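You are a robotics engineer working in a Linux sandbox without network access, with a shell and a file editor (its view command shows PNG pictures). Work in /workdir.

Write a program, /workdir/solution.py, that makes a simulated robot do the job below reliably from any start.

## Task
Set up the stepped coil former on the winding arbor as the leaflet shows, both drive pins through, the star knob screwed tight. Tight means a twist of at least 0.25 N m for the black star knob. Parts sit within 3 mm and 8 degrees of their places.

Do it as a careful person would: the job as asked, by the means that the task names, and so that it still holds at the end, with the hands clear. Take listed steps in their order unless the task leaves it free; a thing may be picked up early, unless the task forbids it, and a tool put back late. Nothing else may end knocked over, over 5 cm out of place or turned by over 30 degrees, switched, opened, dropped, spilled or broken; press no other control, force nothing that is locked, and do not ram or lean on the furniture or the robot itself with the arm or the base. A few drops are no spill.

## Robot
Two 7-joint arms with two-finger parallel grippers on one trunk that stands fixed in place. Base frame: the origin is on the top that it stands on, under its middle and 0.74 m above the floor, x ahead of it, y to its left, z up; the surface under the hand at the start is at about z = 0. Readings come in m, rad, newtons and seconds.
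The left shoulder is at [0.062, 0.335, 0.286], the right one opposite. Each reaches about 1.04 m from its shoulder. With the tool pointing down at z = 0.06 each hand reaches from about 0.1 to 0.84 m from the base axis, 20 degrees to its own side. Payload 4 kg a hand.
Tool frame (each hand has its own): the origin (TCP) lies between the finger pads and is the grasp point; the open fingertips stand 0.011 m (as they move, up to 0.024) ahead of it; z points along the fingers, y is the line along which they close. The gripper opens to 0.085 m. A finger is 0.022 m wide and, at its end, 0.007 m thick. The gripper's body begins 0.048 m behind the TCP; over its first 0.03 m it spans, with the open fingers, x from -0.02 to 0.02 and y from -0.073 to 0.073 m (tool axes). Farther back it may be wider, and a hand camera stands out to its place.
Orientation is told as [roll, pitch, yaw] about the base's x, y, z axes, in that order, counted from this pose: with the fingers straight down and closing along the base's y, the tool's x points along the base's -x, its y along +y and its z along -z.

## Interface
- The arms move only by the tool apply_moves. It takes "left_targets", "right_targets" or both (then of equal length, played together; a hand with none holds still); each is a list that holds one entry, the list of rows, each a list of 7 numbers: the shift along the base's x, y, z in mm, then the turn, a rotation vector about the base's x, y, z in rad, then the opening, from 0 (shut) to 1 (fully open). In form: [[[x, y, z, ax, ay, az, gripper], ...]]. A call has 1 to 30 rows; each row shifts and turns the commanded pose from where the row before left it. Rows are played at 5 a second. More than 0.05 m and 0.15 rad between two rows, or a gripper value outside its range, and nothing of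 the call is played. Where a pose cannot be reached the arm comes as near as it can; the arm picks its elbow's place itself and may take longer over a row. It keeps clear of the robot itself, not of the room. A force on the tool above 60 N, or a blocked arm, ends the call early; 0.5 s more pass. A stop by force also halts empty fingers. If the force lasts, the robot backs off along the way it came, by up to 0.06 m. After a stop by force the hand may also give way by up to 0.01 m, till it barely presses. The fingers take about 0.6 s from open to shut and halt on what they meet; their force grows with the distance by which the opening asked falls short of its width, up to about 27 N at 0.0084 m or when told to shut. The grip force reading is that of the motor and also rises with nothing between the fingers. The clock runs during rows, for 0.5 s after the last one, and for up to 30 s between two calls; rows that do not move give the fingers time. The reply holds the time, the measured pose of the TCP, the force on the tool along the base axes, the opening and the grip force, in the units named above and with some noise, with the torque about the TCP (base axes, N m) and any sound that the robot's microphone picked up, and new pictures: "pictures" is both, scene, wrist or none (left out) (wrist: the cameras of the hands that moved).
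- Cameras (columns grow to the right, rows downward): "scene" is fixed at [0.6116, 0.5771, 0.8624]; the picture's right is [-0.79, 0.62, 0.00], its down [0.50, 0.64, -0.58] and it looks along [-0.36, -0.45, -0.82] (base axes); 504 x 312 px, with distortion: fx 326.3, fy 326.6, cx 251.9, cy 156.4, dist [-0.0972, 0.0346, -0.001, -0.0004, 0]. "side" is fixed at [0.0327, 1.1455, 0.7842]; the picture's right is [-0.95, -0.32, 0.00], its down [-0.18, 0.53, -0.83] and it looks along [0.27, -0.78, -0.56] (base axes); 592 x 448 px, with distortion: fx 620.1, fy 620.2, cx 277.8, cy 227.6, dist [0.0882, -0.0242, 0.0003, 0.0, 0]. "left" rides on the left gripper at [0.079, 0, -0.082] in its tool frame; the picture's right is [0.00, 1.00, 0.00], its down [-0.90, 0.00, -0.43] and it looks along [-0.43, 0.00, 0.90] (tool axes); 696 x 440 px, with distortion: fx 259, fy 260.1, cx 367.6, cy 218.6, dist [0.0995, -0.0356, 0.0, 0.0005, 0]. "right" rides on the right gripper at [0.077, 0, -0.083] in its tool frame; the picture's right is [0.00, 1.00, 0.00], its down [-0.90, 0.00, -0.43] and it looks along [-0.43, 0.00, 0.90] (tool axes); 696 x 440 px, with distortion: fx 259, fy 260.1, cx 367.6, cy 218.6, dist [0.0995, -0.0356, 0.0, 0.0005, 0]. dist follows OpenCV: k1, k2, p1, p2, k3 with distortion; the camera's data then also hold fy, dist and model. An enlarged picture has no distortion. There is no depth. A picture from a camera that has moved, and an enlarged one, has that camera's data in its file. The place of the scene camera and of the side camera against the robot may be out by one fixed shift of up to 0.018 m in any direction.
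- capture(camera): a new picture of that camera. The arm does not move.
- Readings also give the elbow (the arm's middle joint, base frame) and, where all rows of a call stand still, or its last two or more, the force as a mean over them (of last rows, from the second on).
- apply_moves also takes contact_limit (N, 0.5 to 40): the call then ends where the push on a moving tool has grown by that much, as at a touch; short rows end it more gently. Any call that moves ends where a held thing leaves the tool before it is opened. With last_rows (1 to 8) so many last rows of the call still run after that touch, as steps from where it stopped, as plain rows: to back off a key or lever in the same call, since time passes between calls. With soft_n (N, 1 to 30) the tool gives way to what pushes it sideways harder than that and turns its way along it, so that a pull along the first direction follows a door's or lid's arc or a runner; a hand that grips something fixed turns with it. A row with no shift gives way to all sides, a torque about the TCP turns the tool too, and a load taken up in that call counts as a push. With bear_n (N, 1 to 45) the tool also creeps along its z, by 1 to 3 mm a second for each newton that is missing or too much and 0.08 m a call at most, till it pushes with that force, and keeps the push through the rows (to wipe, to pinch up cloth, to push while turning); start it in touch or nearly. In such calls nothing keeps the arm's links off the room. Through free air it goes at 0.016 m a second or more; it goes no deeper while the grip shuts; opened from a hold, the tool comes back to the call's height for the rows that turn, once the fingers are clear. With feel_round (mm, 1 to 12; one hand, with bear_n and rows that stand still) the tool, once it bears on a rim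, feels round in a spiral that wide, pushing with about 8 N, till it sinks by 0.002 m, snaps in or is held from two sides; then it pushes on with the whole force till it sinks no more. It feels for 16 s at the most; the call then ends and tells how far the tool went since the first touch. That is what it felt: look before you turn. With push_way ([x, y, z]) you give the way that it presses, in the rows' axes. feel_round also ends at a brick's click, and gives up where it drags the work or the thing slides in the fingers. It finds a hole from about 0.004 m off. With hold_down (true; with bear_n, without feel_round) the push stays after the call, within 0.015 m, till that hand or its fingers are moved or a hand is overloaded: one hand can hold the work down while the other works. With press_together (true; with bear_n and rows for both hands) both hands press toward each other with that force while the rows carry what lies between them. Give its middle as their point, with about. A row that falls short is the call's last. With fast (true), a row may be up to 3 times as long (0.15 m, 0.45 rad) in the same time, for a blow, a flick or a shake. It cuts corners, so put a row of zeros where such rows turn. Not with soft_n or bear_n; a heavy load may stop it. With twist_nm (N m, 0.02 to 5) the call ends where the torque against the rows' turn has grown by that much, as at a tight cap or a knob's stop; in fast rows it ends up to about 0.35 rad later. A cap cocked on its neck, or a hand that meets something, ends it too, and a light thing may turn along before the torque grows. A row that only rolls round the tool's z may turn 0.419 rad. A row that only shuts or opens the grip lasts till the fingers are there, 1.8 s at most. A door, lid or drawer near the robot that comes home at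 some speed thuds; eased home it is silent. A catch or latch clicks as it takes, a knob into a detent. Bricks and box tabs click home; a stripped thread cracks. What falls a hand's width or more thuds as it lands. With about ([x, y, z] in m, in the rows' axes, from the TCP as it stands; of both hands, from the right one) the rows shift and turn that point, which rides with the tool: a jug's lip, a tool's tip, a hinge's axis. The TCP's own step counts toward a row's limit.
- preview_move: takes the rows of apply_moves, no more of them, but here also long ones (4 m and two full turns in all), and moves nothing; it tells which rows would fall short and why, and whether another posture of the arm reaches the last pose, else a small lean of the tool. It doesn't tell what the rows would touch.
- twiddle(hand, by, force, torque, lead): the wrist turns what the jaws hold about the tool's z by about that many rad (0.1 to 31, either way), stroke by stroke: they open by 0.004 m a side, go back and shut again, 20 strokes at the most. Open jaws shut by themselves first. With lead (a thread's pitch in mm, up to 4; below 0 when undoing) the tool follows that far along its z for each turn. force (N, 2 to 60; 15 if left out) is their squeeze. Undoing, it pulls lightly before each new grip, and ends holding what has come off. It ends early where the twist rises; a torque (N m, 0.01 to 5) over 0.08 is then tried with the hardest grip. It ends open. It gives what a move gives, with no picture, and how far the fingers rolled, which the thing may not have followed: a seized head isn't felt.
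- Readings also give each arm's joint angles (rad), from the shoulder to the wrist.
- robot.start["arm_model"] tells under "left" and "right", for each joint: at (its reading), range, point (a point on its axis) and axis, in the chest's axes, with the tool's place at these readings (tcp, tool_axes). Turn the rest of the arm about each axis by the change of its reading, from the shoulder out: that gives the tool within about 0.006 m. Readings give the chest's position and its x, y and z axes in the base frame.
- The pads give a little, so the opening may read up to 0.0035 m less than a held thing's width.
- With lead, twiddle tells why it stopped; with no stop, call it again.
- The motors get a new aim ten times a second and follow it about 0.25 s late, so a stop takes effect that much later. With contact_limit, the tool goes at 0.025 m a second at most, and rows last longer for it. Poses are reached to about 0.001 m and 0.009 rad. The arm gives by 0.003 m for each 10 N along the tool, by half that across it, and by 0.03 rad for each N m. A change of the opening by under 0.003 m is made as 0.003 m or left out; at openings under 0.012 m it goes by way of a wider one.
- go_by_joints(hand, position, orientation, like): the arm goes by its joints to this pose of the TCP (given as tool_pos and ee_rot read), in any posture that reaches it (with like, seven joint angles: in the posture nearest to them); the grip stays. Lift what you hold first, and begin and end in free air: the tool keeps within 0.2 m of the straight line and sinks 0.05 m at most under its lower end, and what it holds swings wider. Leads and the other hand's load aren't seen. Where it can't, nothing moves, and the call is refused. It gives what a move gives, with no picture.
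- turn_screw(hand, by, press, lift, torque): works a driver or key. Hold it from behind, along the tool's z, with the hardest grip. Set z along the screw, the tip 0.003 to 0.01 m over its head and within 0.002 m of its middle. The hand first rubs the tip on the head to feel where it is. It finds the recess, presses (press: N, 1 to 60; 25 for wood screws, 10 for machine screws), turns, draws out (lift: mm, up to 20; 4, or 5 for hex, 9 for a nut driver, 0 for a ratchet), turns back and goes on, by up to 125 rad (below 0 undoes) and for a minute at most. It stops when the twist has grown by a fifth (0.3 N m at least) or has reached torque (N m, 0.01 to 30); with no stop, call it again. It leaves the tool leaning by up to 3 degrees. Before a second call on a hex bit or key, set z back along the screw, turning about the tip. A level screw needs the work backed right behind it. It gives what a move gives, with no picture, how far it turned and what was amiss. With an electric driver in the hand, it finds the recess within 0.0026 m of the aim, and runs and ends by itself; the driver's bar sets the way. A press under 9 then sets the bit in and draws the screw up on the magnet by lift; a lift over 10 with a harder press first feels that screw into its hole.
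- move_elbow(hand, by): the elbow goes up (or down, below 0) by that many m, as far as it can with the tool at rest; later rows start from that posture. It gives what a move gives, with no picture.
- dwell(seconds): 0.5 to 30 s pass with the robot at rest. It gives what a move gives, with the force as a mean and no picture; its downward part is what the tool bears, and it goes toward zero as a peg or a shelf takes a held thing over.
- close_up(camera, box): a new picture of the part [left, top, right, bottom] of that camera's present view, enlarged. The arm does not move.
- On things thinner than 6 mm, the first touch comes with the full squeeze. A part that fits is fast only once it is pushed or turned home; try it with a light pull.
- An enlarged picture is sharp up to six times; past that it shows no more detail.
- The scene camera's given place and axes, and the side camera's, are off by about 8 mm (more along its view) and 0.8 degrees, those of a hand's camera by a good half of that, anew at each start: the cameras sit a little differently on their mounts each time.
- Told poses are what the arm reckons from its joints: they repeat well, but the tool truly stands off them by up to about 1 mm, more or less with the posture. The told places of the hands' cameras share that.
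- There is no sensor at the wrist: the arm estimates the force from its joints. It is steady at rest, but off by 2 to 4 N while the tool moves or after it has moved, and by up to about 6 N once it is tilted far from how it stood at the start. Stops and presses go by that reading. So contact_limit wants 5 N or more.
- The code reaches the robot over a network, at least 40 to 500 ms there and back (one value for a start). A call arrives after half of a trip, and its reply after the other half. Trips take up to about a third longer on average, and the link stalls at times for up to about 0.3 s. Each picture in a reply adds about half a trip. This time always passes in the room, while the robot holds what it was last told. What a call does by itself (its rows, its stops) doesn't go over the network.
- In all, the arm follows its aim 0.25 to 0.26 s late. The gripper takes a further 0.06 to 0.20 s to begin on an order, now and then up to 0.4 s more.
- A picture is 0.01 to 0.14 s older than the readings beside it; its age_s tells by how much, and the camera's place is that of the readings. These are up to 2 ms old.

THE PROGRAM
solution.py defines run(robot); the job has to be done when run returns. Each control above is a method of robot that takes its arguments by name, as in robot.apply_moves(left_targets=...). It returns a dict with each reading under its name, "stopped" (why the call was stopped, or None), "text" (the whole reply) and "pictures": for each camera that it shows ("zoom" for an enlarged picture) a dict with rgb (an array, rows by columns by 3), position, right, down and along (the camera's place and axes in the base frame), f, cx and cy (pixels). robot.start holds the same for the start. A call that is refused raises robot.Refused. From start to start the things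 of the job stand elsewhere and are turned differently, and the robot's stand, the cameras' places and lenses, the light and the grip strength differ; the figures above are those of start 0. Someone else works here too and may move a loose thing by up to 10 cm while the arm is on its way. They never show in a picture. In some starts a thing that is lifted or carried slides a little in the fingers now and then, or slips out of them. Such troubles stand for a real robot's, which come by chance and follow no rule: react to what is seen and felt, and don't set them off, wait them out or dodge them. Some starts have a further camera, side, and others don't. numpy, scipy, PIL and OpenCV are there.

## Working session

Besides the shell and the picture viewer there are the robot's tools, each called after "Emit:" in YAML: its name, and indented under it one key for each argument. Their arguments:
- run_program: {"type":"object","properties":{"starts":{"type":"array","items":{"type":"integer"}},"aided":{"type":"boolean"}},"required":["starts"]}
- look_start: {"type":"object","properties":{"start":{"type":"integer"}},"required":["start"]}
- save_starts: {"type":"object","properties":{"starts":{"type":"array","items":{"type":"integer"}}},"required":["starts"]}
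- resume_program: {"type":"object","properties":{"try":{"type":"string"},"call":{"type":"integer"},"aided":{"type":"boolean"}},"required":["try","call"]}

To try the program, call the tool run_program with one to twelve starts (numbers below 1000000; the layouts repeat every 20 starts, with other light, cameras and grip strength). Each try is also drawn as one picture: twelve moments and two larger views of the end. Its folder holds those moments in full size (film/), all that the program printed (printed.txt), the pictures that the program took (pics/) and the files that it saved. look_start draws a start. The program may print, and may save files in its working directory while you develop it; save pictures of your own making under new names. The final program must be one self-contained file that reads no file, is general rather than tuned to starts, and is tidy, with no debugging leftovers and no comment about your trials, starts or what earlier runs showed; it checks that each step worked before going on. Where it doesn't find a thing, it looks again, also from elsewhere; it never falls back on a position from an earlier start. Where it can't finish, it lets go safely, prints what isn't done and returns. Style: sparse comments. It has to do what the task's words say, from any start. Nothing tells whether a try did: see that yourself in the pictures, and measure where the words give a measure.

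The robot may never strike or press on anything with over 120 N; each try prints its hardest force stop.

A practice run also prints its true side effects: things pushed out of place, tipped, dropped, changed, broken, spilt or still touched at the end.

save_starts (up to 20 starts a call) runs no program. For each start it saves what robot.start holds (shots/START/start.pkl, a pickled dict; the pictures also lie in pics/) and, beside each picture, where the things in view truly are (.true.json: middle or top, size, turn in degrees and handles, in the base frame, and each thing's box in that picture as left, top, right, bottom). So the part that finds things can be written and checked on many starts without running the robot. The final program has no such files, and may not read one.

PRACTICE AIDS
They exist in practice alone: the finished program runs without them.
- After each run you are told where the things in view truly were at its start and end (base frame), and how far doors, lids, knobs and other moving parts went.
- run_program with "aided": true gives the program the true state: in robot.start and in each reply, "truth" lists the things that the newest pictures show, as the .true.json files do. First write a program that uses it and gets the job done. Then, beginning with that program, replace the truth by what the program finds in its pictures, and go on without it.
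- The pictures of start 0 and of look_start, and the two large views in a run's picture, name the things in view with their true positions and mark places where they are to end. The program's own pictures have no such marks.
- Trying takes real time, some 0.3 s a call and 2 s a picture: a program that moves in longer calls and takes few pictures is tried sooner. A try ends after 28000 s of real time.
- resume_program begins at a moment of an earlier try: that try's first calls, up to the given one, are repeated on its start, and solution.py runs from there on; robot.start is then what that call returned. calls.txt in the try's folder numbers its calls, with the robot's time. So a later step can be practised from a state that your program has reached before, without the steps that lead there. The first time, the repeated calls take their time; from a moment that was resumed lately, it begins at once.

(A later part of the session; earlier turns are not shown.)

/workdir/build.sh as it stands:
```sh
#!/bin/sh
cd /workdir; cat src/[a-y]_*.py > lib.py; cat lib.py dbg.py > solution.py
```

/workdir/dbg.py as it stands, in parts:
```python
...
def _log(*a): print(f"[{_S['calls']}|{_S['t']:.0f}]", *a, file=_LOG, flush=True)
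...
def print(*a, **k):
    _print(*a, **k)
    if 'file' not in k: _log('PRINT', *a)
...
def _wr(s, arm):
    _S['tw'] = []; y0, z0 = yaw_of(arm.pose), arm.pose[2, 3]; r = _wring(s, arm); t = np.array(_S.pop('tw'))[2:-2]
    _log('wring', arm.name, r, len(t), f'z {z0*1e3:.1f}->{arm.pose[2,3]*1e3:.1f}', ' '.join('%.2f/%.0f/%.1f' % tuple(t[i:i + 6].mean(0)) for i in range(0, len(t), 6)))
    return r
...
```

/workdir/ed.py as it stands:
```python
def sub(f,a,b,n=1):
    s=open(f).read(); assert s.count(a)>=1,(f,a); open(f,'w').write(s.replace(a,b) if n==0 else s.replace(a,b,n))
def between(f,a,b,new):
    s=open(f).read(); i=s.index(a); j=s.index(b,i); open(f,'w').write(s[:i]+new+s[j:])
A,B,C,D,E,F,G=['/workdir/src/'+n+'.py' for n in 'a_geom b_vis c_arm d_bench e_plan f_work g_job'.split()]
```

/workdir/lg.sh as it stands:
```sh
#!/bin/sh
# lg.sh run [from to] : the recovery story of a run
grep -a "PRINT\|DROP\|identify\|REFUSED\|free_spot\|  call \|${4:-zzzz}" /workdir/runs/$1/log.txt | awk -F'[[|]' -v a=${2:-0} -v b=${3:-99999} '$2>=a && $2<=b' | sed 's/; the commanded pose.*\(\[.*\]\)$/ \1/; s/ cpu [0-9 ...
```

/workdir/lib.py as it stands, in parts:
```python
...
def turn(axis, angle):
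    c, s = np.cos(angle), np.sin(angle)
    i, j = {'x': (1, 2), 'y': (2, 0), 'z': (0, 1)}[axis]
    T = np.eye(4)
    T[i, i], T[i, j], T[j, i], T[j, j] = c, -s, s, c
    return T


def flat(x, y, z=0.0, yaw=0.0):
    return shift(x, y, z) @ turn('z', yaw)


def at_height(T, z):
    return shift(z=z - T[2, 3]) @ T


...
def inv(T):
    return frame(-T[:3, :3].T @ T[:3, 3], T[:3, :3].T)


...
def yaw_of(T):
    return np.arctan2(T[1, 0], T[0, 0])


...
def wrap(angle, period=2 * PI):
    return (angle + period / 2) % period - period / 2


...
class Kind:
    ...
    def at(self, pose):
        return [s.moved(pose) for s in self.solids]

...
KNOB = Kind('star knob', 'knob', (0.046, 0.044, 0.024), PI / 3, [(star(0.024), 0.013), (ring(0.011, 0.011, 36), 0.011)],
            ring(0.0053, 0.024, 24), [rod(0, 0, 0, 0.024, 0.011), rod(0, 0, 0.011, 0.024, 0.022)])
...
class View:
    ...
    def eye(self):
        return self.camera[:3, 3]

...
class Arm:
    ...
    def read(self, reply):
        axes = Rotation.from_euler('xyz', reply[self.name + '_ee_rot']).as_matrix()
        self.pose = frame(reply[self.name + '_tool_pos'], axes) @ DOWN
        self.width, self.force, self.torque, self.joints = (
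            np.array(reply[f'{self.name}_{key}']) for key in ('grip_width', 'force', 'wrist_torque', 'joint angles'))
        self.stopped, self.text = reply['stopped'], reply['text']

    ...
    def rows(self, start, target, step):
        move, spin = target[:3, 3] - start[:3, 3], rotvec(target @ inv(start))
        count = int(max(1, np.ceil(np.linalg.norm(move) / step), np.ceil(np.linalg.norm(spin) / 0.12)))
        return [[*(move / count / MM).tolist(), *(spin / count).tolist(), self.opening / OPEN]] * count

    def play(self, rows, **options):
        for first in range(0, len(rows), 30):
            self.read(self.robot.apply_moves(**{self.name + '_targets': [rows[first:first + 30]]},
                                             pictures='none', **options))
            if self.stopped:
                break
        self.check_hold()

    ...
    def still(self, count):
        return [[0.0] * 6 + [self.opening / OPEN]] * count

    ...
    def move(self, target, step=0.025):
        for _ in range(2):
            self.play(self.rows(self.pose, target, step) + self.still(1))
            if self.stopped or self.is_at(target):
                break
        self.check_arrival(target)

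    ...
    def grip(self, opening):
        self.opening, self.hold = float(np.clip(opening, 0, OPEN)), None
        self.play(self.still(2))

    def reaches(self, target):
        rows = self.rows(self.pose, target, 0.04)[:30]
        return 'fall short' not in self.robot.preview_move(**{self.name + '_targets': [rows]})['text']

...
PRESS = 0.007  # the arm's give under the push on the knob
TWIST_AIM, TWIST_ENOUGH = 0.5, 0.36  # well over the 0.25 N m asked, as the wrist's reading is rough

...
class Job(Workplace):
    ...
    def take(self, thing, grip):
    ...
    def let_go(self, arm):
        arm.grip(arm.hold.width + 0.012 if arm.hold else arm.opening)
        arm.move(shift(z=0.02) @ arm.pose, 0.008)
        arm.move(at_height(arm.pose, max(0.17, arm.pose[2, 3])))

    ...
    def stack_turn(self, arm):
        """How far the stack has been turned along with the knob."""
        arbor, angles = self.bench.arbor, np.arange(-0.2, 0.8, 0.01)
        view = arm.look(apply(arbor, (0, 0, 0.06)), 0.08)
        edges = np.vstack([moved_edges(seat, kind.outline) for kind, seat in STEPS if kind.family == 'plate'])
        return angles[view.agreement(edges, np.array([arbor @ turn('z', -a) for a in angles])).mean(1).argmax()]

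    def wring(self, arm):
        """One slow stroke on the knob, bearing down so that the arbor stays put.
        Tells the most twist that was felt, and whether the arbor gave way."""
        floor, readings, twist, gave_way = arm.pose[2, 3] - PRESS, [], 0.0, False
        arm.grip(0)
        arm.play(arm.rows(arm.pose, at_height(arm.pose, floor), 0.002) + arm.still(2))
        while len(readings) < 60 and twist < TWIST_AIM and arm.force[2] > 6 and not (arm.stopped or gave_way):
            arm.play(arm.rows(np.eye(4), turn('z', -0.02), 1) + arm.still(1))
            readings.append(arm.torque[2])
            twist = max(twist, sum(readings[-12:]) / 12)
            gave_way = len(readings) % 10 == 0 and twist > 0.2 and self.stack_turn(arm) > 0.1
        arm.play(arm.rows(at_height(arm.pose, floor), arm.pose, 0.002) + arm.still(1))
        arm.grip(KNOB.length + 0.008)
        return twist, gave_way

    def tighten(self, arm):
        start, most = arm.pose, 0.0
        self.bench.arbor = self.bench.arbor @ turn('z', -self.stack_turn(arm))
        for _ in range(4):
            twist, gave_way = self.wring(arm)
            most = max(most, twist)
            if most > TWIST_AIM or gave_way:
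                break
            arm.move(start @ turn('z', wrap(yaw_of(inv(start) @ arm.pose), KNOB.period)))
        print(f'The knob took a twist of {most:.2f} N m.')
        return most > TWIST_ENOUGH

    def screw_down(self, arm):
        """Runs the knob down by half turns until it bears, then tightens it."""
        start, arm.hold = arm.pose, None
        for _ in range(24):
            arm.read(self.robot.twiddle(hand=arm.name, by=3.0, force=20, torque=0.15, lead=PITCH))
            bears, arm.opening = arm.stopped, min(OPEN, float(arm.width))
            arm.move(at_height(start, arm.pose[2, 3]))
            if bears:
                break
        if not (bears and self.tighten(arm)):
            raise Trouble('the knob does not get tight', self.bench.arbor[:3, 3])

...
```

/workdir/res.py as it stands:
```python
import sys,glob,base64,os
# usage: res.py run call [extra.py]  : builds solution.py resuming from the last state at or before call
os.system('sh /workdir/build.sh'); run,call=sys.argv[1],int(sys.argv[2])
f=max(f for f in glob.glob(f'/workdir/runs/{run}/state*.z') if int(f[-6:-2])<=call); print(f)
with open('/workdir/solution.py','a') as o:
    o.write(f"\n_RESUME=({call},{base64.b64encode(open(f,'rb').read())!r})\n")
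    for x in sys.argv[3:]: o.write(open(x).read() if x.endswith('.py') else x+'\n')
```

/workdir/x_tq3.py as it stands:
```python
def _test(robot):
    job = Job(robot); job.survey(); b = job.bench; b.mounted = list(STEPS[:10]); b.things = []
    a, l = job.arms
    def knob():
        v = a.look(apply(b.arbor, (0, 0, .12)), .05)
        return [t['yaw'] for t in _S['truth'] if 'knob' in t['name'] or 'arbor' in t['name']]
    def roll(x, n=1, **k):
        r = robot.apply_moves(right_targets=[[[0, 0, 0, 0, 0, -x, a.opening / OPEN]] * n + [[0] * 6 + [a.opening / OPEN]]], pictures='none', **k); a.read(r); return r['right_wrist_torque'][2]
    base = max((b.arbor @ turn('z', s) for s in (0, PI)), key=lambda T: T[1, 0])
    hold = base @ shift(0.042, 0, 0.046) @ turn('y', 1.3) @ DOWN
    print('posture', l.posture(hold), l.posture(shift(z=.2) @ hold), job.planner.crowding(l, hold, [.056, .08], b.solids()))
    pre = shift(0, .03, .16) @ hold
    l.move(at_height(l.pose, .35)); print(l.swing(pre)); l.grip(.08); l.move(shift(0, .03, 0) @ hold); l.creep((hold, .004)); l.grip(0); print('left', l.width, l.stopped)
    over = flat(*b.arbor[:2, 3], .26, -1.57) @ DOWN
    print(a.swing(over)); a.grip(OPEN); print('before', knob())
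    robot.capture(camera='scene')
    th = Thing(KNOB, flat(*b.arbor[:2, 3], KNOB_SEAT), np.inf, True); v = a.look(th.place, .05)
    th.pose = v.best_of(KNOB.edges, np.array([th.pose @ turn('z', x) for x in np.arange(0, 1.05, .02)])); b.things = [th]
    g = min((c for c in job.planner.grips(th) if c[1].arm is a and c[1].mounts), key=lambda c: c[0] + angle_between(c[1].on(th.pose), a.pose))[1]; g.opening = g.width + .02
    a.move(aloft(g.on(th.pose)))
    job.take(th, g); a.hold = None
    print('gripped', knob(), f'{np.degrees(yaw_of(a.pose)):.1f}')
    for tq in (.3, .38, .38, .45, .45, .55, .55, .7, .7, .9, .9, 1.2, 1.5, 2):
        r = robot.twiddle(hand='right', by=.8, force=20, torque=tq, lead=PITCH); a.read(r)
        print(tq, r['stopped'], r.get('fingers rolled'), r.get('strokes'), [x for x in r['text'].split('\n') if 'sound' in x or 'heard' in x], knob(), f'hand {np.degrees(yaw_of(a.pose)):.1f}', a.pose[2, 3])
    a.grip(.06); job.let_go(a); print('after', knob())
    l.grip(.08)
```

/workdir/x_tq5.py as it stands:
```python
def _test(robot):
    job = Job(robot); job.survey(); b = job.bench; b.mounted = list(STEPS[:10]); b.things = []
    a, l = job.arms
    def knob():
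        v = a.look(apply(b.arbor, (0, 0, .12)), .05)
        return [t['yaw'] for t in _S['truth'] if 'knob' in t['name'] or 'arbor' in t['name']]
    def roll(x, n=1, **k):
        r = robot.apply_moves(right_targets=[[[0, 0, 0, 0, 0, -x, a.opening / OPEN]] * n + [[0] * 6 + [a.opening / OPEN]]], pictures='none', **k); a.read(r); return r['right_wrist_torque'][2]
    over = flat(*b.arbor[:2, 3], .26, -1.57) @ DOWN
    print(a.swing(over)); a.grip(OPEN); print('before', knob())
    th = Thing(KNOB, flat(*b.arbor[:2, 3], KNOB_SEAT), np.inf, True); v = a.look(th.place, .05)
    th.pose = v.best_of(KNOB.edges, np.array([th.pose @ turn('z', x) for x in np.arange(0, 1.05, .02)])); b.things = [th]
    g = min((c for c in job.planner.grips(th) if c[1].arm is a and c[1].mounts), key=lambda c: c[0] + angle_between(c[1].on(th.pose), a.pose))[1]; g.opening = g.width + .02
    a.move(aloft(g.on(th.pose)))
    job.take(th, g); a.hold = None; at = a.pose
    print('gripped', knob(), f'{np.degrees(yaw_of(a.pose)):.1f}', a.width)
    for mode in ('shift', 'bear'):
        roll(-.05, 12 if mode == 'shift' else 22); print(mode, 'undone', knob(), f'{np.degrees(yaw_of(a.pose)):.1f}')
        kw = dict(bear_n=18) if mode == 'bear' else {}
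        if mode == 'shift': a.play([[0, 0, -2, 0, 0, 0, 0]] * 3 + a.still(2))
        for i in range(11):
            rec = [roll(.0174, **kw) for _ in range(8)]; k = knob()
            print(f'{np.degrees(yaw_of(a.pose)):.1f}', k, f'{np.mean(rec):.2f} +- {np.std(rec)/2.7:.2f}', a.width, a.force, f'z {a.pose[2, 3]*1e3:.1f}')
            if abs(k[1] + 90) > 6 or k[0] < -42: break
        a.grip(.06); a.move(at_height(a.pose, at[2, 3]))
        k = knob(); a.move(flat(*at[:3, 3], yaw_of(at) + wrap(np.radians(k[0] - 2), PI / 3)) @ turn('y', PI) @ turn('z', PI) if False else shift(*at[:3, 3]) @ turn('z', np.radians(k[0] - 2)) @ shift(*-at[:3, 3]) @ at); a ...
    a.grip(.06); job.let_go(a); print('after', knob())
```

Emit:
run_program:
  starts: [201,206,208,211,213,216]

```text
start 201: the program ran to its end; ended at 1073 s after 520 calls; force stops 0; side effects: none; picture: runs/039_start201/film.png
truly, at the start (base frame, m): large cheek plate middle [0.225, 0.259, 0.019], turned -92.0 degrees; large former block middle [0.173, -0.02, 0.007], turned 128.0 degrees; large cheek plate middle [0.32, 0.4, 0.019], turned -92.0 degrees; medium former block middle [0.131, 0.097, 0.007], turned 94.0 degrees; medium cheek plate middle [0.23, 0.403, 0.019], turned -92.0 degrees; small former block middle [0.461, -0.254, 0.007], turned -94.0 degrees; small cheek plate middle [0.315, 0.256, 0.019], turned -92.0 degrees; red-headed drive pin middle [0.4, -0.113, 0.046], turned -90.0 degrees; red-headed drive pin middle [0.4, -0.157, 0.046], turned -90.0 degrees; brass collar middle [0.275, -0.221, 0.008], turned -103.0 degrees; black star knob middle [0.355, -0.229, 0.012], turned 113.0 degrees; winding arbor middle [0.32, 0.04, 0.058], turned -90.0 degrees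; coil former leaflet middle [0.544, 0.153, 0.133], turned -103.0 degrees; small blue-ended wire reel middle [0.645, 0.47, 0.031], turned -90.0 degrees; small black-ended wire reel middle [0.66, 0.57, 0.04], turned -90.0 degrees; ribbed plywood board middle [0.272, 0.329, 0.008], turned -92.0 degrees
truly, at the end (base frame, m): large cheek plate middle [0.321, 0.04, 0.024], turned -91.0 degrees; large former block middle [0.32, 0.04, 0.034], turned 88.0 degrees; large cheek plate middle [0.32, 0.04, 0.043], turned 88.0 degrees; medium former block middle [0.32, 0.04, 0.053], turned 88.0 degrees; medium cheek plate middle [0.32, 0.04, 0.062], turned 88.0 degrees; small former block middle [0.32, 0.04, 0.072], turned -91.0 degrees; small cheek plate middle [0.32, 0.04, 0.081], turned -91.0 degrees; red-headed drive pin middle [0.321, 0.062, 0.056], turned -58.0 degrees; red-headed drive pin middle [0.32, 0.019, 0.056], turned -35.0 degrees; brass collar middle [0.321, 0.04, 0.092], turned -106.0 degrees; black star knob middle [0.32, 0.04, 0.112], turned -154.0 degrees
Trying again: the brass collar does not lie as expected.
The knob took a twist of 0.51 N m.
The coil former is set up and the knob is tight.

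start 206: the program ran to its end; ended at 1166 s after 585 calls; force stops 0; side effects: none; picture: runs/039_start206/film.png
truly, at the start (base frame, m): large cheek plate middle [0.241, 0.202, 0.019], turned -90.0 degrees; large former block middle [0.417, -0.289, 0.007], turned -110.0 degrees; large cheek plate middle [0.332, 0.346, 0.019], turned -90.0 degrees; medium former block middle [0.178, 0.022, 0.007], turned -174.0 degrees; medium cheek plate middle [0.242, 0.346, 0.019], turned -90.0 degrees; small former block middle [0.303, -0.157, 0.007], turned -167.0 degrees; small cheek plate middle [0.331, 0.202, 0.019], turned -90.0 degrees; red-headed drive pin middle [0.45, -0.113, 0.046], turned -90.0 degrees; red-headed drive pin middle [0.45, -0.157, 0.046], turned -90.0 degrees; brass collar middle [0.35, -0.335, 0.008], turned -11.0 degrees; black star knob middle [0.264, -0.274, 0.012], turned -19.0 degrees; winding arbor middle [0.37, 0.04, 0.058], turned -90.0 degrees; coil former leaflet middle [0.597, 0.091, 0.133], turned -90.0 degrees; small blue-ended wire reel middle [0.695, 0.47, 0.031], turned -90.0 degrees; small black-ended wire reel middle [0.71, 0.57, 0.04], turned -90.0 degrees; ribbed plywood board middle [0.287, 0.274, 0.008], turned -90.0 degrees
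truly, at the end (base frame, m): large cheek plate middle [0.37, 0.041, 0.024], turned -91.0 degrees; large former block middle [0.37, 0.041, 0.034], turned -92.0 degrees; large cheek plate middle [0.37, 0.041, 0.043], turned 88.0 degrees; medium former block middle [0.37, 0.041, 0.053], turned 88.0 degrees; medium cheek plate middle [0.37, 0.041, 0.062], turned -91.0 degrees; small former block middle [0.37, 0.041, 0.072], turned -91.0 degrees; small cheek plate middle [0.37, 0.04, 0.081], turned -91.0 degrees; red-headed drive pin middle [0.371, 0.062, 0.056], turned -17.0 degrees; red-headed drive pin middle [0.37, 0.02, 0.056], turned -15.0 degrees; brass collar middle [0.37, 0.04, 0.092], turned 75.0 degrees; black star knob middle [0.37, 0.041, 0.112], turned 80.0 degrees
Trying again: the large former block does not lie as expected.
Trying again: the large cheek plate slipped out of the fingers.
Trying again: the large cheek plate had to be set down for a better grip.
Trying again: the large cheek plate slipped out of the fingers.
Trying again: the star knob slipped out of the fingers.
The knob took a twist of 0.52 N m.
The coil former is set up and the knob is tight.

start 208: the program ran to its end; ended at 1080 s after 524 calls; force stops 0; side effects: none; picture: runs/039_start208/film.png
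truly, at the start (base frame, m): large cheek plate middle [0.306, 0.234, 0.019], turned -101.0 degrees; large former block middle [0.477, -0.339, 0.007], turned -14.0 degrees; large cheek plate middle [0.423, 0.357, 0.019], turned -101.0 degrees; medium former block middle [0.498, -0.121, 0.007], turned 93.0 degrees; medium cheek plate middle [0.334, 0.375, 0.019], turned -101.0 degrees; small former block middle [0.324, -0.158, 0.007], turned 14.0 degrees; small cheek plate middle [0.394, 0.216, 0.019], turned -101.0 degrees; red-headed drive pin middle [0.451, -0.113, 0.046], turned -90.0 degrees; red-headed drive pin middle [0.45, -0.157, 0.046], turned -90.0 degrees; brass collar middle [0.316, -0.227, 0.008], turned -4.0 degrees; black star knob middle [0.367, -0.352, 0.012], turned -140.0 degrees; coil former leaflet middle [0.649, -0.022, 0.133], turned -89.0 degrees; winding arbor middle [0.37, 0.04, 0.058], turned -90.0 degrees; ribbed plywood board middle [0.364, 0.295, 0.008], turned -101.0 degrees; small blue-ended wire reel middle [0.695, 0.47, 0.031], turned -90.0 degrees
truly, at the end (base frame, m): large cheek plate middle [0.37, 0.041, 0.024], turned -91.0 degrees; large former block middle [0.37, 0.041, 0.034], turned 88.0 degrees; large cheek plate middle [0.37, 0.041, 0.043], turned 88.0 degrees; medium former block middle [0.37, 0.041, 0.053], turned 88.0 degrees; medium cheek plate middle [0.37, 0.041, 0.062], turned 88.0 degrees; small former block middle [0.37, 0.041, 0.072], turned 88.0 degrees; small cheek plate middle [0.37, 0.041, 0.081], turned -92.0 degrees; red-headed drive pin middle [0.371, 0.062, 0.056], turned -63.0 degrees; red-headed drive pin middle [0.369, 0.02, 0.056], turned -32.0 degrees; brass collar middle [0.37, 0.041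, 0.092], turned 53.0 degrees; black star knob middle [0.37, 0.04, 0.112], turned -31.0 degrees
Trying again: the medium former block had to be set down for a better grip.
Trying again: the small former block does not lie as expected.
The knob took a twist of 0.56 N m.
The coil former is set up and the knob is tight.

start 211: the program ran to its end; ended at 903 s after 471 calls; force stops 0; side effects: none; picture: runs/039_start211/film.png
truly, at the start (base frame, m): large cheek plate middle [0.355, 0.233, 0.019], turned -64.0 degrees; large former block middle [0.386, -0.357, 0.007], turned -97.0 degrees; large cheek plate middle [0.373, 0.402, 0.019], turned -64.0 degrees; medium former block middle [0.296, -0.108, 0.007], turned 121.0 degrees; medium cheek plate middle [0.292, 0.362, 0.019], turned -64.0 degrees; small former block middle [0.482, -0.021, 0.007], turned -73.0 degrees; small cheek plate middle [0.436, 0.272, 0.019], turned -64.0 degrees; red-headed drive pin middle [0.451, -0.113, 0.046], turned -90.0 degrees; red-headed drive pin middle [0.45, -0.157, 0.046], turned -90.0 degrees; brass collar middle [0.195, -0.085, 0.008], turned 54.0 degrees; black star knob middle [0.207, -0.319, 0.012], turned -137.0 degrees; coil former leaflet middle [0.649, -0.038, 0.133], turned -83.0 degrees; winding arbor middle [0.37, 0.04, 0.058], turned -90.0 degrees; small blue-ended wire reel middle [0.695, 0.47, 0.031], turned -90.0 degrees; ribbed plywood board middle [0.364, 0.317, 0.008], turned -64.0 degrees; small black-ended wire reel middle [0.71, 0.57, 0.04], turned -90.0 degrees
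truly, at the end (base frame, m): large cheek plate middle [0.37, 0.039, 0.024], turned -91.0 degrees; large former block middle [0.37, 0.039, 0.034], turned -91.0 degrees; large cheek plate middle [0.37, 0.039, 0.043], turned -91.0 degrees; medium former block middle [0.37, 0.039, 0.053], turned 89.0 degrees; medium cheek plate middle [0.37, 0.039, 0.062], turned 89.0 degrees; small former block middle [0.37, 0.039, 0.072], turned -91.0 degrees; small cheek plate middle [0.37, 0.039, 0.081], turned -91.0 degrees; red-headed drive pin middle [0.37, 0.06, 0.056], turned -31.0 degrees; red-headed drive pin middle [0.37, 0.018, 0.056], turned -31.0 degrees; brass collar middle [0.37, 0.039, 0.092], turned 84.0 degrees; black star knob middle [0.37, 0.04, 0.112], turned 128.0 degrees
The knob took a twist of 0.51 N m.
The coil former is set up and the knob is tight.

start 213: the program ran to its end; ended at 917 s after 476 calls; force stops 0; side effects: none; picture: runs/039_start213/film.png
truly, at the start (base frame, m): large cheek plate middle [0.213, 0.24, 0.019], turned -100.0 degrees; large former block middle [0.137, -0.204, 0.007], turned -106.0 degrees; large cheek plate middle [0.327, 0.366, 0.019], turned -100.0 degrees; medium former block middle [0.18, -0.073, 0.007], turned 62.0 degrees; medium cheek plate middle [0.239, 0.382, 0.019], turned -100.0 degrees; small former block middle [0.368, -0.232, 0.007], turned -159.0 degrees; small cheek plate middle [0.302, 0.224, 0.019], turned -100.0 degrees; red-headed drive pin middle [0.45, -0.113, 0.046], turned -90.0 degrees; red-headed drive pin middle [0.45, -0.157, 0.046], turned -90.0 degrees; brass collar middle [0.239, -0.222, 0.008], turned 14.0 degrees; black star knob middle [0.524, 0.084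, 0.012], turned 106.0 degrees; winding arbor middle [0.37, 0.04, 0.058], turned -90.0 degrees; coil former leaflet middle [0.669, -0.004, 0.133], turned -90.0 degrees; ribbed plywood board middle [0.27, 0.303, 0.008], turned -100.0 degrees; small blue-ended wire reel middle [0.695, 0.47, 0.031], turned -90.0 degrees; small black-ended wire reel middle [0.71, 0.57, 0.04], turned -90.0 degrees
truly, at the end (base frame, m): large cheek plate middle [0.371, 0.04, 0.024], turned -91.0 degrees; large former block middle [0.371, 0.04, 0.034], turned -91.0 degrees; large cheek plate middle [0.371, 0.04, 0.043], turned 89.0 degrees; medium former block middle [0.371, 0.04, 0.053], turned 89.0 degrees; medium cheek plate middle [0.37, 0.04, 0.062], turned -91.0 degrees; small former block middle [0.371, 0.04, 0.072], turned -91.0 degrees; small cheek plate middle [0.371, 0.04, 0.081], turned -91.0 degrees; red-headed drive pin middle [0.371, 0.061, 0.056], turned -31.0 degrees; red-headed drive pin middle [0.37, 0.02, 0.056], turned -31.0 degrees; brass collar middle [0.371, 0.04, 0.092], turned -17.0 degrees; black star knob middle [0.371, 0.04, 0.112], turned -2.0 degrees
The knob took a twist of 0.50 N m.
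The coil former is set up and the knob is tight.

start 216: the program ran to its end; ended at 1114 s after 494 calls; force stops 0; side effects: none; picture: runs/039_start216/film.png
truly, at the start (base frame, m): large cheek plate middle [0.235, 0.08, 0.019], turned -106.0 degrees; large former block middle [0.364, -0.241, 0.007], turned -74.0 degrees; large cheek plate middle [0.362, 0.193, 0.019], turned -106.0 degrees; medium former block middle [0.363, -0.517, 0.007], turned 58.0 degrees; medium cheek plate middle [0.276, 0.218, 0.019], turned -106.0 degrees; small former block middle [0.201, -0.279, 0.007], turned 121.0 degrees; small cheek plate middle [0.322, 0.054, 0.019], turned -106.0 degrees; red-headed drive pin middle [0.45, -0.263, 0.046], turned -90.0 degrees; red-headed drive pin middle [0.45, -0.307, 0.046], turned -90.0 degrees; brass collar middle [0.211, -0.135, 0.008], turned 127.0 degrees; black star knob middle [0.538, -0.412, 0.012], turned -32.0 degrees; ribbed plywood board middle [0.299, 0.136, 0.008], turned -106.0 degrees; coil former leaflet middle [0.64, -0.063, 0.133], turned -92.0 degrees; winding arbor middle [0.37, -0.11, 0.058], turned -90.0 degrees; small blue-ended wire reel middle [0.695, 0.32, 0.031], turned -90.0 degrees
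truly, at the end (base frame, m): large cheek plate middle [0.37, -0.11, 0.025], turned -90.0 degrees; large former block middle [0.37, -0.11, 0.034], turned 90.0 degrees; large cheek plate middle [0.37, -0.11, 0.043], turned -90.0 degrees; medium former block middle [0.37, -0.11, 0.053], turned 90.0 degrees; medium cheek plate middle [0.37, -0.11, 0.062], turned -90.0 degrees; small former block middle [0.37, -0.11, 0.072], turned 90.0 degrees; small cheek plate middle [0.37, -0.11, 0.081], turned -91.0 degrees; red-headed drive pin middle [0.37, -0.089, 0.056], turned 11.0 degrees; red-headed drive pin middle [0.369, -0.131, 0.056], turned 1.0 degrees; brass collar middle [0.37, -0.111, 0.092], turned 157.0 degrees; black star knob middle [0.37, -0.11, 0.112], turned 104.0 degrees
Trying again: the small cheek plate slipped out of the fingers.
Trying again: the small cheek plate had to be set down for a better grip.
Trying again: the small cheek plate is not on its seat.
The knob took a twist of 0.51 N m.
The coil former is set up and the knob is tight.
```

```bash
cd /workdir; for r in $(ls runs | tail -6); do echo $r; grep -a "wring" runs/$r/log.txt | sed 's/np.float64//; s/np\.//' | cut -c1-230; done
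```

```text
039_start201
[484|1025] wring right ((0.32666666666666666), False) 41 z 133.4->130.0 0.22/15/43.6 0.18/15/43.7 0.28/15/44.0 0.28/12/44.0 0.26/10/43.9 0.25/9/43.2 0.42/7/42.8
[513|1062] wring right ((0.5075000000000001), False) 22 z 133.8->133.0 0.25/17/42.7 0.32/16/42.8 0.54/16/42.8 0.57/15/43.1
039_start206
[578|1155] wring right ((0.5191666666666666), False) 41 z 135.7->135.1 0.17/16/43.5 0.23/16/43.5 0.27/16/43.5 0.33/16/43.5 0.50/16/43.5 0.45/15/43.5 0.60/14/43.5
039_start208
[499|1045] wring right ((0.43249999999999994), False) 41 z 132.0->128.1 0.16/12/43.7 0.21/12/43.7 0.41/13/43.7 0.41/13/43.8 0.44/10/43.9 0.30/8/43.8 0.27/6/43.0
[517|1070] wring right ((0.555), False) 12 z 131.9->131.0 0.48/14/42.4 0.63/15/42.4
039_start211
[464|887] wring left ((0.505), False) 46 z 131.8->130.4 0.17/15/42.9 0.23/14/42.9 0.22/14/42.9 0.22/14/42.9 0.31/14/42.9 0.39/13/42.9 0.40/15/42.9 0.70/14/42.9
039_start213
[469|906] wring right ((0.5016666666666667), False) 55 z 130.9->127.9 0.21/14/43.8 0.13/13/43.4 0.26/12/42.9 0.36/10/42.9 0.42/10/42.6 0.45/10/42.5 0.46/9/42.5 0.53/10/42.6 0.44/9/42.9 0.66/9/42.9
039_start216
[487|1102] wring right ((0.5108333333333334), False) 12 z 134.4->134.5 0.50/20/43.6 0.52/19/43.6
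```

```bash
cd /workdir && grep -a "twiddle\|stack_turn \|wring" runs/039_start216/log.txt | tail -12 | cut -c1-200; for r in 201 206 208 211 213; do grep -a "  twiddle" runs/039_start$r/log.txt | awk '{printf "%s/%s ", $3,$4} END {print ""}'; done; tail -8 runs/039_start216/calls.txt; sh lg.sh 039_start216
```

```text
[458|993]   twiddle 3.002 2 [ 369.9 -110.2  135.3] [0.752, 0.398, 0.18, 1.993, -0.096, 0.754, -1.379] [0.6, 0.0, 1.8]
[460|1008]   twiddle 3.002 2 [ 370.6 -110.4  134.9] [0.747, 0.403, 0.178, 1.986, -0.099, 0.764, -1.375] [0.3, 1.6, 0.3]
[462|1024]   twiddle 3.002 2 [ 369.5 -110.9  134.1] [0.745, 0.405, 0.176, 1.984, -0.099, 0.768, -1.372] [0.9, 0.5, 0.2]
[464|1039]   twiddle 3.002 2 [ 369.2 -109.1  134.5] [0.75, 0.398, 0.175, 1.995, -0.098, 0.752, -1.384] [-0.8, -0.9, -0.6]
[466|1055]   twiddle 3.002 2 [ 368.7 -108.3  134.2] [0.752, 0.401, 0.173, 1.991, -0.094, 0.756, -1.391] [-0.2, 0.5, 0.0]
[468|1077]   call twiddle the twist at the wrist rose to the torque asked for []
[468|1077]   twiddle 1.606 3 [ 370.1 -110.3  134.2] [0.307, 0.436, -0.414, 1.981, 0.255, 0.764, 0.517] [0.4, 0.6, -0.3]
[470|1080]   look v084_stack_turn right
[470|1080] stack_turn -0.6 [] cpu 0.1
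[483|1096]   look v085_stack_turn right
[483|1096] stack_turn 0.6 [] cpu 0.1
[487|1102] wring right (np.float64(0.5108333333333334), False) 12 z 134.4->134.5 0.50/20/43.6 0.52/19/43.6
3.002/2 3.002/2 3.002/2 3.002/2 3.002/2 3.002/2 3.002/2 3.002/2 3.002/2 3.002/2 3.002/2 3.002/2 1.606/3 
3.002/2 3.002/2 3.002/2 3.002/2 3.002/2 3.002/2 3.002/2 3.002/2 3.002/2 3.002/2 3.002/2 3.002/2 1.606/3 
3.002/2 3.002/2 3.002/2 3.002/2 3.002/2 3.002/2 3.002/2 3.002/2 3.002/2 3.002/2 3.002/2 3.002/2 1.588/3 
3.002/2 3.002/2 3.002/2 3.002/2 3.002/2 3.002/2 3.002/2 3.002/2 3.002/2 3.002/2 3.002/2 3.002/2 3.002/2 1.222/3 
3.002/2 3.002/2 3.002/2 3.002/2 3.002/2 3.002/2 3.002/2 3.002/2 3.002/2 3.002/2 3.002/2 3.002/2 1.99/3 
487 1102.2 s apply_moves
488 1103.4 s apply_moves
489 1105.0 s apply_moves
490 1106.2 s apply_moves
491 1107.8 s apply_moves
492 1108.1 s close_up
493 1110.2 s apply_moves
494 1113.5 s go_by_joints
[255|520] call go_by_joints stopped (right hand): the held thing left the tool ['heard: thud']
[256|522] Trying again: the small cheek plate slipped out of the fingers.
[271|570] free_spot [276. 218.6 16.5] y-106.2 l0.0
[277|587] Trying again: the small cheek plate had to be set down for a better grip.
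[287|608] identify small cheek plate [276. 215. 5.] [0.0, np.float64(0.008), np.float64(0.016)] ['v052', 'v053'] ('[275.7 218.2 16. ] y73.8 l0.0', '')
[321|666] Trying again: the small cheek plate is not on its seat.
[331|686] identify small cheek plate [ 370.2 -110.3 85. ] [0.0, np.float64(0.079), np.float64(0.08)] ['v061', 'v062'] ('[ 370.5 -109.7 79.4] y90.0 l0.5', '')
[468|1077] call twiddle the twist at the wrist rose to the torque asked for []
[487|1102] The knob took a twist of 0.51 N m.
[492|1108] The coil former is set up and the knob is tight.
```

```bash
cd /workdir && python - <<'EOF'
s=open('x_tq3.py').read()
head=s[:s.index("    base = max(")]
mid=s[s.index("    over = flat("):s.index("    job.take(th, g)")].replace("    robot.capture(camera='scene')\n","")
tail='''    job.take(th, g); a.hold = None; at = a.pose
    print('gripped', knob(), f'{np.degrees(yaw_of(a.pose)):.1f}', a.width, a.joints)
    a.play([[0, 0, -2, 0, 0, 0, 0]] * 3 + a.still(2)); roll(-.05, 26); a.play([[0, 0, 2, 0, 0, 0, 0]] * 3 + a.still(2)); print('undone', knob(), a.joints)
    a.grip(.054); a.move(at_height(a.pose, at[2, 3]))
    job.tighten(a)
    a.grip(.06); job.let_go(a); print('after', knob())
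'''
open('x_tq6.py','w').write(head+mid+tail)
EOF
python res.py 039_start216 494 x_tq6.py; grep -a -B6 -A1 "is_seated small cheek plate False" runs/039_start216/log.txt | cut -c1-200
```

```text
/workdir/runs/039_start216/state0419.z
[313|656] creep right off [0.2 0.4 0.5] F [0.2 0.5 0.6] None cpu 0.0
[314|658] creep right off [-0.2 -0.   0.4] F [-0.1 -0.1  0.3] None cpu 0.0
[315|659] creep right off [-0.6 -0.2 -1.2] F [ 0.3 -0.5  1.3] None cpu 0.0
[316|660] creep right off [0.4 0.6 1.1] F [-0.1 -0.3  0.3] None cpu 0.0
[321|666]   look v059_is_seated right
[321|666]     fit is_seated small cheek plate 0.48 d [-1.8 -0.2  3. ] [-0.   1.8 -0. ] -> [ 370.  -108.5   82.2] y-89.9 l1.8 
[321|666] is_seated small cheek plate False cpu 0.0
[321|666] PRINT Trying again: the small cheek plate is not on its seat.
```

Emit:
resume_program:
  try: "039_start216"
  call: 494
  aided: true

```text
start 216: the program ran to its end; ended at 1254 s after 111 calls; force stops 0; side effects: none; picture: runs/040_start216/film.png
truly, at the start (base frame, m): large cheek plate middle [0.235, 0.08, 0.019], turned -106.0 degrees; large former block middle [0.364, -0.241, 0.007], turned -74.0 degrees; large cheek plate middle [0.362, 0.193, 0.019], turned -106.0 degrees; medium former block middle [0.363, -0.517, 0.007], turned 58.0 degrees; medium cheek plate middle [0.276, 0.218, 0.019], turned -106.0 degrees; small former block middle [0.201, -0.279, 0.007], turned 121.0 degrees; small cheek plate middle [0.322, 0.054, 0.019], turned -106.0 degrees; red-headed drive pin middle [0.45, -0.263, 0.046], turned -90.0 degrees; red-headed drive pin middle [0.45, -0.307, 0.046], turned -90.0 degrees; brass collar middle [0.211, -0.135, 0.008], turned 127.0 degrees; black star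 knob middle [0.538, -0.412, 0.012], turned -32.0 degrees; ribbed plywood board middle [0.299, 0.136, 0.008], turned -106.0 degrees; coil former leaflet middle [0.64, -0.063, 0.133], turned -92.0 degrees; winding arbor middle [0.37, -0.11, 0.058], turned -90.0 degrees; small blue-ended wire reel middle [0.695, 0.32, 0.031], turned -90.0 degrees
truly, at the end (base frame, m): large cheek plate middle [0.371, -0.11, 0.025], turned -91.0 degrees; large former block middle [0.37, -0.11, 0.034], turned 89.0 degrees; large cheek plate middle [0.37, -0.11, 0.043], turned -91.0 degrees; medium former block middle [0.37, -0.11, 0.053], turned 89.0 degrees; medium cheek plate middle [0.37, -0.11, 0.062], turned -91.0 degrees; small former block middle [0.371, -0.109, 0.072], turned 89.0 degrees; small cheek plate middle [0.371, -0.109, 0.081], turned -92.0 degrees; red-headed drive pin middle [0.371, -0.088, 0.056], turned 10.0 degrees; red-headed drive pin middle [0.37, -0.13, 0.056], turned -1.0 degrees; brass collar middle [0.37, -0.11, 0.092], turned 154.0 degrees; black star knob middle [0.371, -0.11, 0.112], turned 97.0 degrees; winding arbor middle [0.371, -0.11, 0.058], turned -91.0 degrees; coil former leaflet middle [0.64, -0.063, 0.133], turned -92.0 degrees; ribbed plywood board middle [0.299, 0.136, 0.008], turned -106.0 degrees
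True
before [104.0, -90.0]
gripped [104.0, -90.0] 103.5 0.044 [ 0.5  0.4 -0.1  2.   0.   0.7  1.2]
undone [178.0, -90.0] [ 0.3  0.5 -0.4  2.   0.3  0.8  2.2]
The knob took a twist of 0.55 N m.
after [97.0, -91.0]
```

```bash
cd /workdir; r=$(ls runs | tail -1); grep -a "wring\|stack_turn " runs/$r/log.txt | cut -c1-260
```

```text
[512|1142]   look v006_stack_turn right
[512|1142] stack_turn 0.0 [178.0, -90.0] cpu 0.1
[525|1158]   look v007_stack_turn right
[525|1158] stack_turn 0.6 [167.0, -90.0] cpu 0.1
[536|1170]   look v008_stack_turn right
[536|1170] stack_turn 0.0 [155.0, -90.0] cpu 0.1
[547|1182]   look v009_stack_turn right
[547|1182] stack_turn 0.6 [144.0, -90.0] cpu 0.1
[558|1195]   look v010_stack_turn right
[558|1195] stack_turn 1.1 [132.0, -90.0] cpu 0.1
[569|1207]   look v011_stack_turn right
[569|1207] stack_turn 1.1 [121.0, -90.0] cpu 0.1
[580|1220]   look v012_stack_turn right
[580|1220] stack_turn 1.1 [109.0, -90.0] cpu 0.1
[582|1224] wring right (np.float64(0.4133333333333333), np.False_) 60 z 131.1->130.6 0.22/17/44.0 0.28/17/44.0 0.25/17/44.0 0.22/17/44.0 0.25/17/44.0 0.30/17/44.0 0.42/16/44.0 0.38/16/44.0 0.36/17/44.0 0.41/17/44.0
[596|1242]   look v013_stack_turn right
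[596|1242] stack_turn 2.3 [99.0, -90.0] cpu 0.1
[600|1248] wring right (np.float64(0.5466666666666667), False) 12 z 130.9->131.3 0.48/17/44.0 0.62/16/44.0
```

```bash
cd /workdir && python - <<'EOF'
s=open('x_tq3.py').read()
head=s[:s.index("    base = max(")]
mid=s[s.index("    over = flat("):s.index("    job.take(th, g)")].replace("    robot.capture(camera='scene')\n","")
tail='''    job.take(th, g); a.hold = None; at = a.pose
    roll(-.05, 30); print('undone', knob(), a.joints)
    a.grip(.054); a.move(at_height(a.pose, at[2, 3])); start = a.pose
    base = [np.mean([roll(.02) for _ in range(6)]) for _ in range(22)]
    print('free', ' '.join(f'{x:.2f}' for x in base))
    roll(-.12, 22); a.move(start); n = 0
    for rnd in range(5):
        a.grip(0); floor = at[2, 3] - .007; a.play(a.rows(a.pose, at_height(a.pose, floor), .002) + a.still(2)); out = []
        while n < 22 and a.force[2] > 6:
            m = np.mean([roll(.02) for _ in range(6)]); k = knob(); out.append(f'{k[0]:.0f}|{k[1]:.0f}:{m:.2f}/{m - base[n]:.2f}/{a.force[2]:.0f}'); n += 1
            if abs(k[1] + 90) > 7: n = 99
        print(' '.join(out))
        a.play(a.rows(at_height(a.pose, floor), a.pose, .002) + a.still(1)); a.grip(.054); a.move(at_height(a.pose, at[2, 3]))
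        if n >= 22: break
    a.grip(.06); job.let_go(a); print('after', knob())
'''
open('x_tq7.py','w').write(head+mid+tail)
EOF
python res.py 039_start216 494 x_tq7.py
```

```text
/workdir/runs/039_start216/state0419.z
```

Emit:
resume_program:
  try: "039_start216"
  call: 494
  aided: true

```text
start 216: the program crashed; ended at 1130 s after 12 calls; force stops 0; side effects: fm knob is still touched; picture: runs/041_start216/film.png
truly, at the start (base frame, m): large cheek plate middle [0.235, 0.08, 0.019], turned -106.0 degrees; large former block middle [0.364, -0.241, 0.007], turned -74.0 degrees; large cheek plate middle [0.362, 0.193, 0.019], turned -106.0 degrees; medium former block middle [0.363, -0.517, 0.007], turned 58.0 degrees; medium cheek plate middle [0.276, 0.218, 0.019], turned -106.0 degrees; small former block middle [0.201, -0.279, 0.007], turned 121.0 degrees; small cheek plate middle [0.322, 0.054, 0.019], turned -106.0 degrees; red-headed drive pin middle [0.45, -0.263, 0.046], turned -90.0 degrees; red-headed drive pin middle [0.45, -0.307, 0.046], turned -90.0 degrees; brass collar middle [0.211, -0.135, 0.008], turned 127.0 degrees; black star knob middle [0.538, -0.412, 0.012], turned -32.0 degrees; ribbed plywood board middle [0.299, 0.136, 0.008], turned -106.0 degrees; coil former leaflet middle [0.64, -0.063, 0.133], turned -92.0 degrees; winding arbor middle [0.37, -0.11, 0.058], turned -90.0 degrees; small blue-ended wire reel middle [0.695, 0.32, 0.031], turned -90.0 degrees
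truly, at the end (base frame, m): large cheek plate middle [0.37, -0.11, 0.025], turned -90.0 degrees; large former block middle [0.37, -0.11, 0.034], turned 90.0 degrees; large cheek plate middle [0.37, -0.11, 0.043], turned -90.0 degrees; medium former block middle [0.37, -0.11, 0.053], turned 90.0 degrees; medium cheek plate middle [0.37, -0.11, 0.062], turned -90.0 degrees; small former block middle [0.37, -0.11, 0.072], turned 90.0 degrees; small cheek plate middle [0.37, -0.11, 0.081], turned -91.0 degrees; red-headed drive pin middle [0.37, -0.089, 0.056], turned 11.0 degrees; brass collar middle [0.37, -0.111, 0.092], turned 157.0 degrees; black star knob middle [0.37, -0.11, 0.112], turned 104.0 degrees; winding arbor middle [0.37, -0.11, 0.058], turned -90.0 degrees; coil former leaflet middle [0.64, -0.063, 0.133], turned -92.0 degrees; ribbed plywood board middle [0.299, 0.136, 0.008], turned -106.0 degrees
True
before [104.0, -90.0]
Traceback (most recent call last):
  File "solution.py", line 1877, in run
    try: globals().get('_test', _run)(robot)
         ~~~~~~~~~~~~~~~~~~~~~~~~~~~~^^^^^^^
  File "solution.py", line 1915, in _test
    roll(-.05, 30); print('undone', knob(), a.joints)
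    ~~~~^^^^^^^^^^
  File "solution.py", line 1907, in roll
    r = robot.apply_moves(right_targets=[[[0, 0, 0, 0, 0, -x, a.opening / OPEN]] * n + [[0] * 6 + [a.opening / OPEN]]], pictures='none', **k); a.read(r); return r['right_wrist_torque'][2]
  File "solution.py", line 1785, in g
    try: r = f(**k)
             ~^^^^^
Refused: the rows must be a list of 1 to 30 entries
```

```bash
cd /workdir && sed -i 's/roll(-.05, 30)/roll(-.06, 25)/' x_tq7.py && python res.py 039_start216 494 x_tq7.py
```

```text
/workdir/runs/039_start216/state0419.z
```

Emit:
resume_program:
  try: "039_start216"
  call: 494
  aided: true

```text
start 216: the program ran to its end; ended at 1492 s after 317 calls; force stops 0; side effects: none; picture: runs/042_start216/film.png
truly, at the start (base frame, m): large cheek plate middle [0.235, 0.08, 0.019], turned -106.0 degrees; large former block middle [0.364, -0.241, 0.007], turned -74.0 degrees; large cheek plate middle [0.362, 0.193, 0.019], turned -106.0 degrees; medium former block middle [0.363, -0.517, 0.007], turned 58.0 degrees; medium cheek plate middle [0.276, 0.218, 0.019], turned -106.0 degrees; small former block middle [0.201, -0.279, 0.007], turned 121.0 degrees; small cheek plate middle [0.322, 0.054, 0.019], turned -106.0 degrees; red-headed drive pin middle [0.45, -0.263, 0.046], turned -90.0 degrees; red-headed drive pin middle [0.45, -0.307, 0.046], turned -90.0 degrees; brass collar middle [0.211, -0.135, 0.008], turned 127.0 degrees; black star knob middle [0.538, -0.412, 0.012], turned -32.0 degrees; ribbed plywood board middle [0.299, 0.136, 0.008], turned -106.0 degrees; coil former leaflet middle [0.64, -0.063, 0.133], turned -92.0 degrees; winding arbor middle [0.37, -0.11, 0.058], turned -90.0 degrees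; small blue-ended wire reel middle [0.695, 0.32, 0.031], turned -90.0 degrees
truly, at the end (base frame, m): large cheek plate middle [0.37, -0.11, 0.024], turned -92.0 degrees; large former block middle [0.37, -0.11, 0.034], turned 88.0 degrees; large cheek plate middle [0.37, -0.11, 0.043], turned -92.0 degrees; medium former block middle [0.37, -0.11, 0.053], turned 88.0 degrees; medium cheek plate middle [0.37, -0.11, 0.062], turned -92.0 degrees; small former block middle [0.37, -0.11, 0.072], turned 87.0 degrees; small cheek plate middle [0.37, -0.11, 0.081], turned -93.0 degrees; red-headed drive pin middle [0.371, -0.088, 0.056], turned 9.0 degrees; red-headed drive pin middle [0.369, -0.13, 0.056], turned -2.0 degrees; brass collar middle [0.37, -0.11, 0.092], turned 153.0 degrees; black star knob middle [0.37, -0.11, 0.112], turned 54.0 degrees; winding arbor middle [0.37, -0.11, 0.058], turned -92.0 degrees; coil former leaflet middle [0.64, -0.063, 0.133], turned -92.0 degrees; ribbed plywood board middle [0.299, 0.136, 0.008], turned -106.0 degrees
True
before [104.0, -90.0]
undone [-171.0, -90.0] [ 0.3  0.5 -0.5  2.   0.3  0.8  2.4]
free 0.25 0.28 0.27 0.27 0.24 0.25 0.27 0.24 0.24 0.29 0.22 0.18 0.25 0.29 0.30 0.18 0.24 0.21 0.21 0.26 0.25 0.27
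-177|-90:0.31/0.06/13 176|-90:0.24/-0.04/12 169|-90:0.32/0.05/13 162|-90:0.28/0.01/13 155|-90:0.25/0.01/11 149|-90:0.21/-0.04/12 142|-90:0.24/-0.03/13 135|-90:0.37/0.13/12 128|-90:0.22/-0.01/11 122|-90:0.33/0.04/11 115|-90:0.43/0.20/10 109|-90:0.42/0.24/10 102|-90:0.40/0.15/10 95|-91:0.50/0.21/10 89|-91:0.49/0.19/9 83|-91:0.65/0.46/10 77|-91:0.74/0.49/10 77|-91:0.67/0.45/6 73|-91:0.60/0.39/4
67|-91:0.57/0.31/16 61|-91:0.68/0.42/15 55|-92:0.85/0.58/14
after [54.0, -92.0]
```

```bash
cd /workdir && python - <<'EOF'
from ed import *
sub(C, '''    def reaches(self, target):''', '''    def roll(self, angle):
        """Turns the hand about the vertical, and tells the twist that the wrist then reads."""
        self.play(self.rows(np.eye(4), turn('z', angle), 1) + self.still(1))
        return self.torque[2]

    def reaches(self, target):''')
between(G, "    def wring(self", "    def screw_down(self", '''    def wring(self, arm):
        """One slow stroke on the knob, bearing down so that the arbor stays put. Tells the most twist felt
        over what the wrist reads in the same stroke with open fingers, and whether the arbor gave way."""
        idle = np.repeat([arm.roll(-0.04) for _ in range(30)], 2)
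        arm.roll(1.2)
        floor, readings, twist, gave_way = arm.pose[2, 3] - PRESS, [], 0.0, False
        arm.grip(0)
        arm.play(arm.rows(arm.pose, at_height(arm.pose, floor), 0.002) + arm.still(2))
        for zero in idle:
            if twist > TWIST_AIM or arm.force[2] < 6 or arm.stopped or gave_way:
                break
            readings.append(arm.roll(-0.02) - zero)
            twist = max(twist, sum(readings[-12:]) / 12)
            gave_way = len(readings) % 5 == 0 and twist > 0.25 and self.stack_turn(arm) > 0.09
        arm.play(arm.rows(at_height(arm.pose, floor), arm.pose, 0.002) + arm.still(1))
        arm.grip(KNOB.length + 0.008)
        return twist, gave_way

    def tighten(self, arm):
        start, most = arm.pose, 0.0
        self.bench.arbor = self.bench.arbor @ turn('z', -self.stack_turn(arm))
        arm.grip(KNOB.length + 0.008)
        for _ in range(5):
            twist, gave_way = self.wring(arm)
            most = max(most, twist)
            if most > TWIST_AIM or gave_way:
                break
            arm.move(start @ turn('z', wrap(yaw_of(inv(start) @ arm.pose), KNOB.period)))
        print(f'The knob took a twist of {most:.2f} N m.')
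        return most > TWIST_ENOUGH

''')
sub(G, "TWIST_AIM, TWIST_ENOUGH = 0.5, 0.36", "TWIST_AIM, TWIST_ENOUGH = 0.48, 0.34")
sub('/workdir/dbg.py', "t = np.array(_S.pop('tw'))[2:-2]", "t = np.array(_S.pop('tw')); idle = np.repeat(t[:30, 0], 2); t = t[33:-2]; t[:, 0] -= idle[:len(t)]; _log('idle', idle.reshape(-1, 6).mean(1).round(2).tolist())")
EOF
python res.py 039_start216 494 x_tq6.py
```

```text
/workdir/runs/039_start216/state0419.z
```

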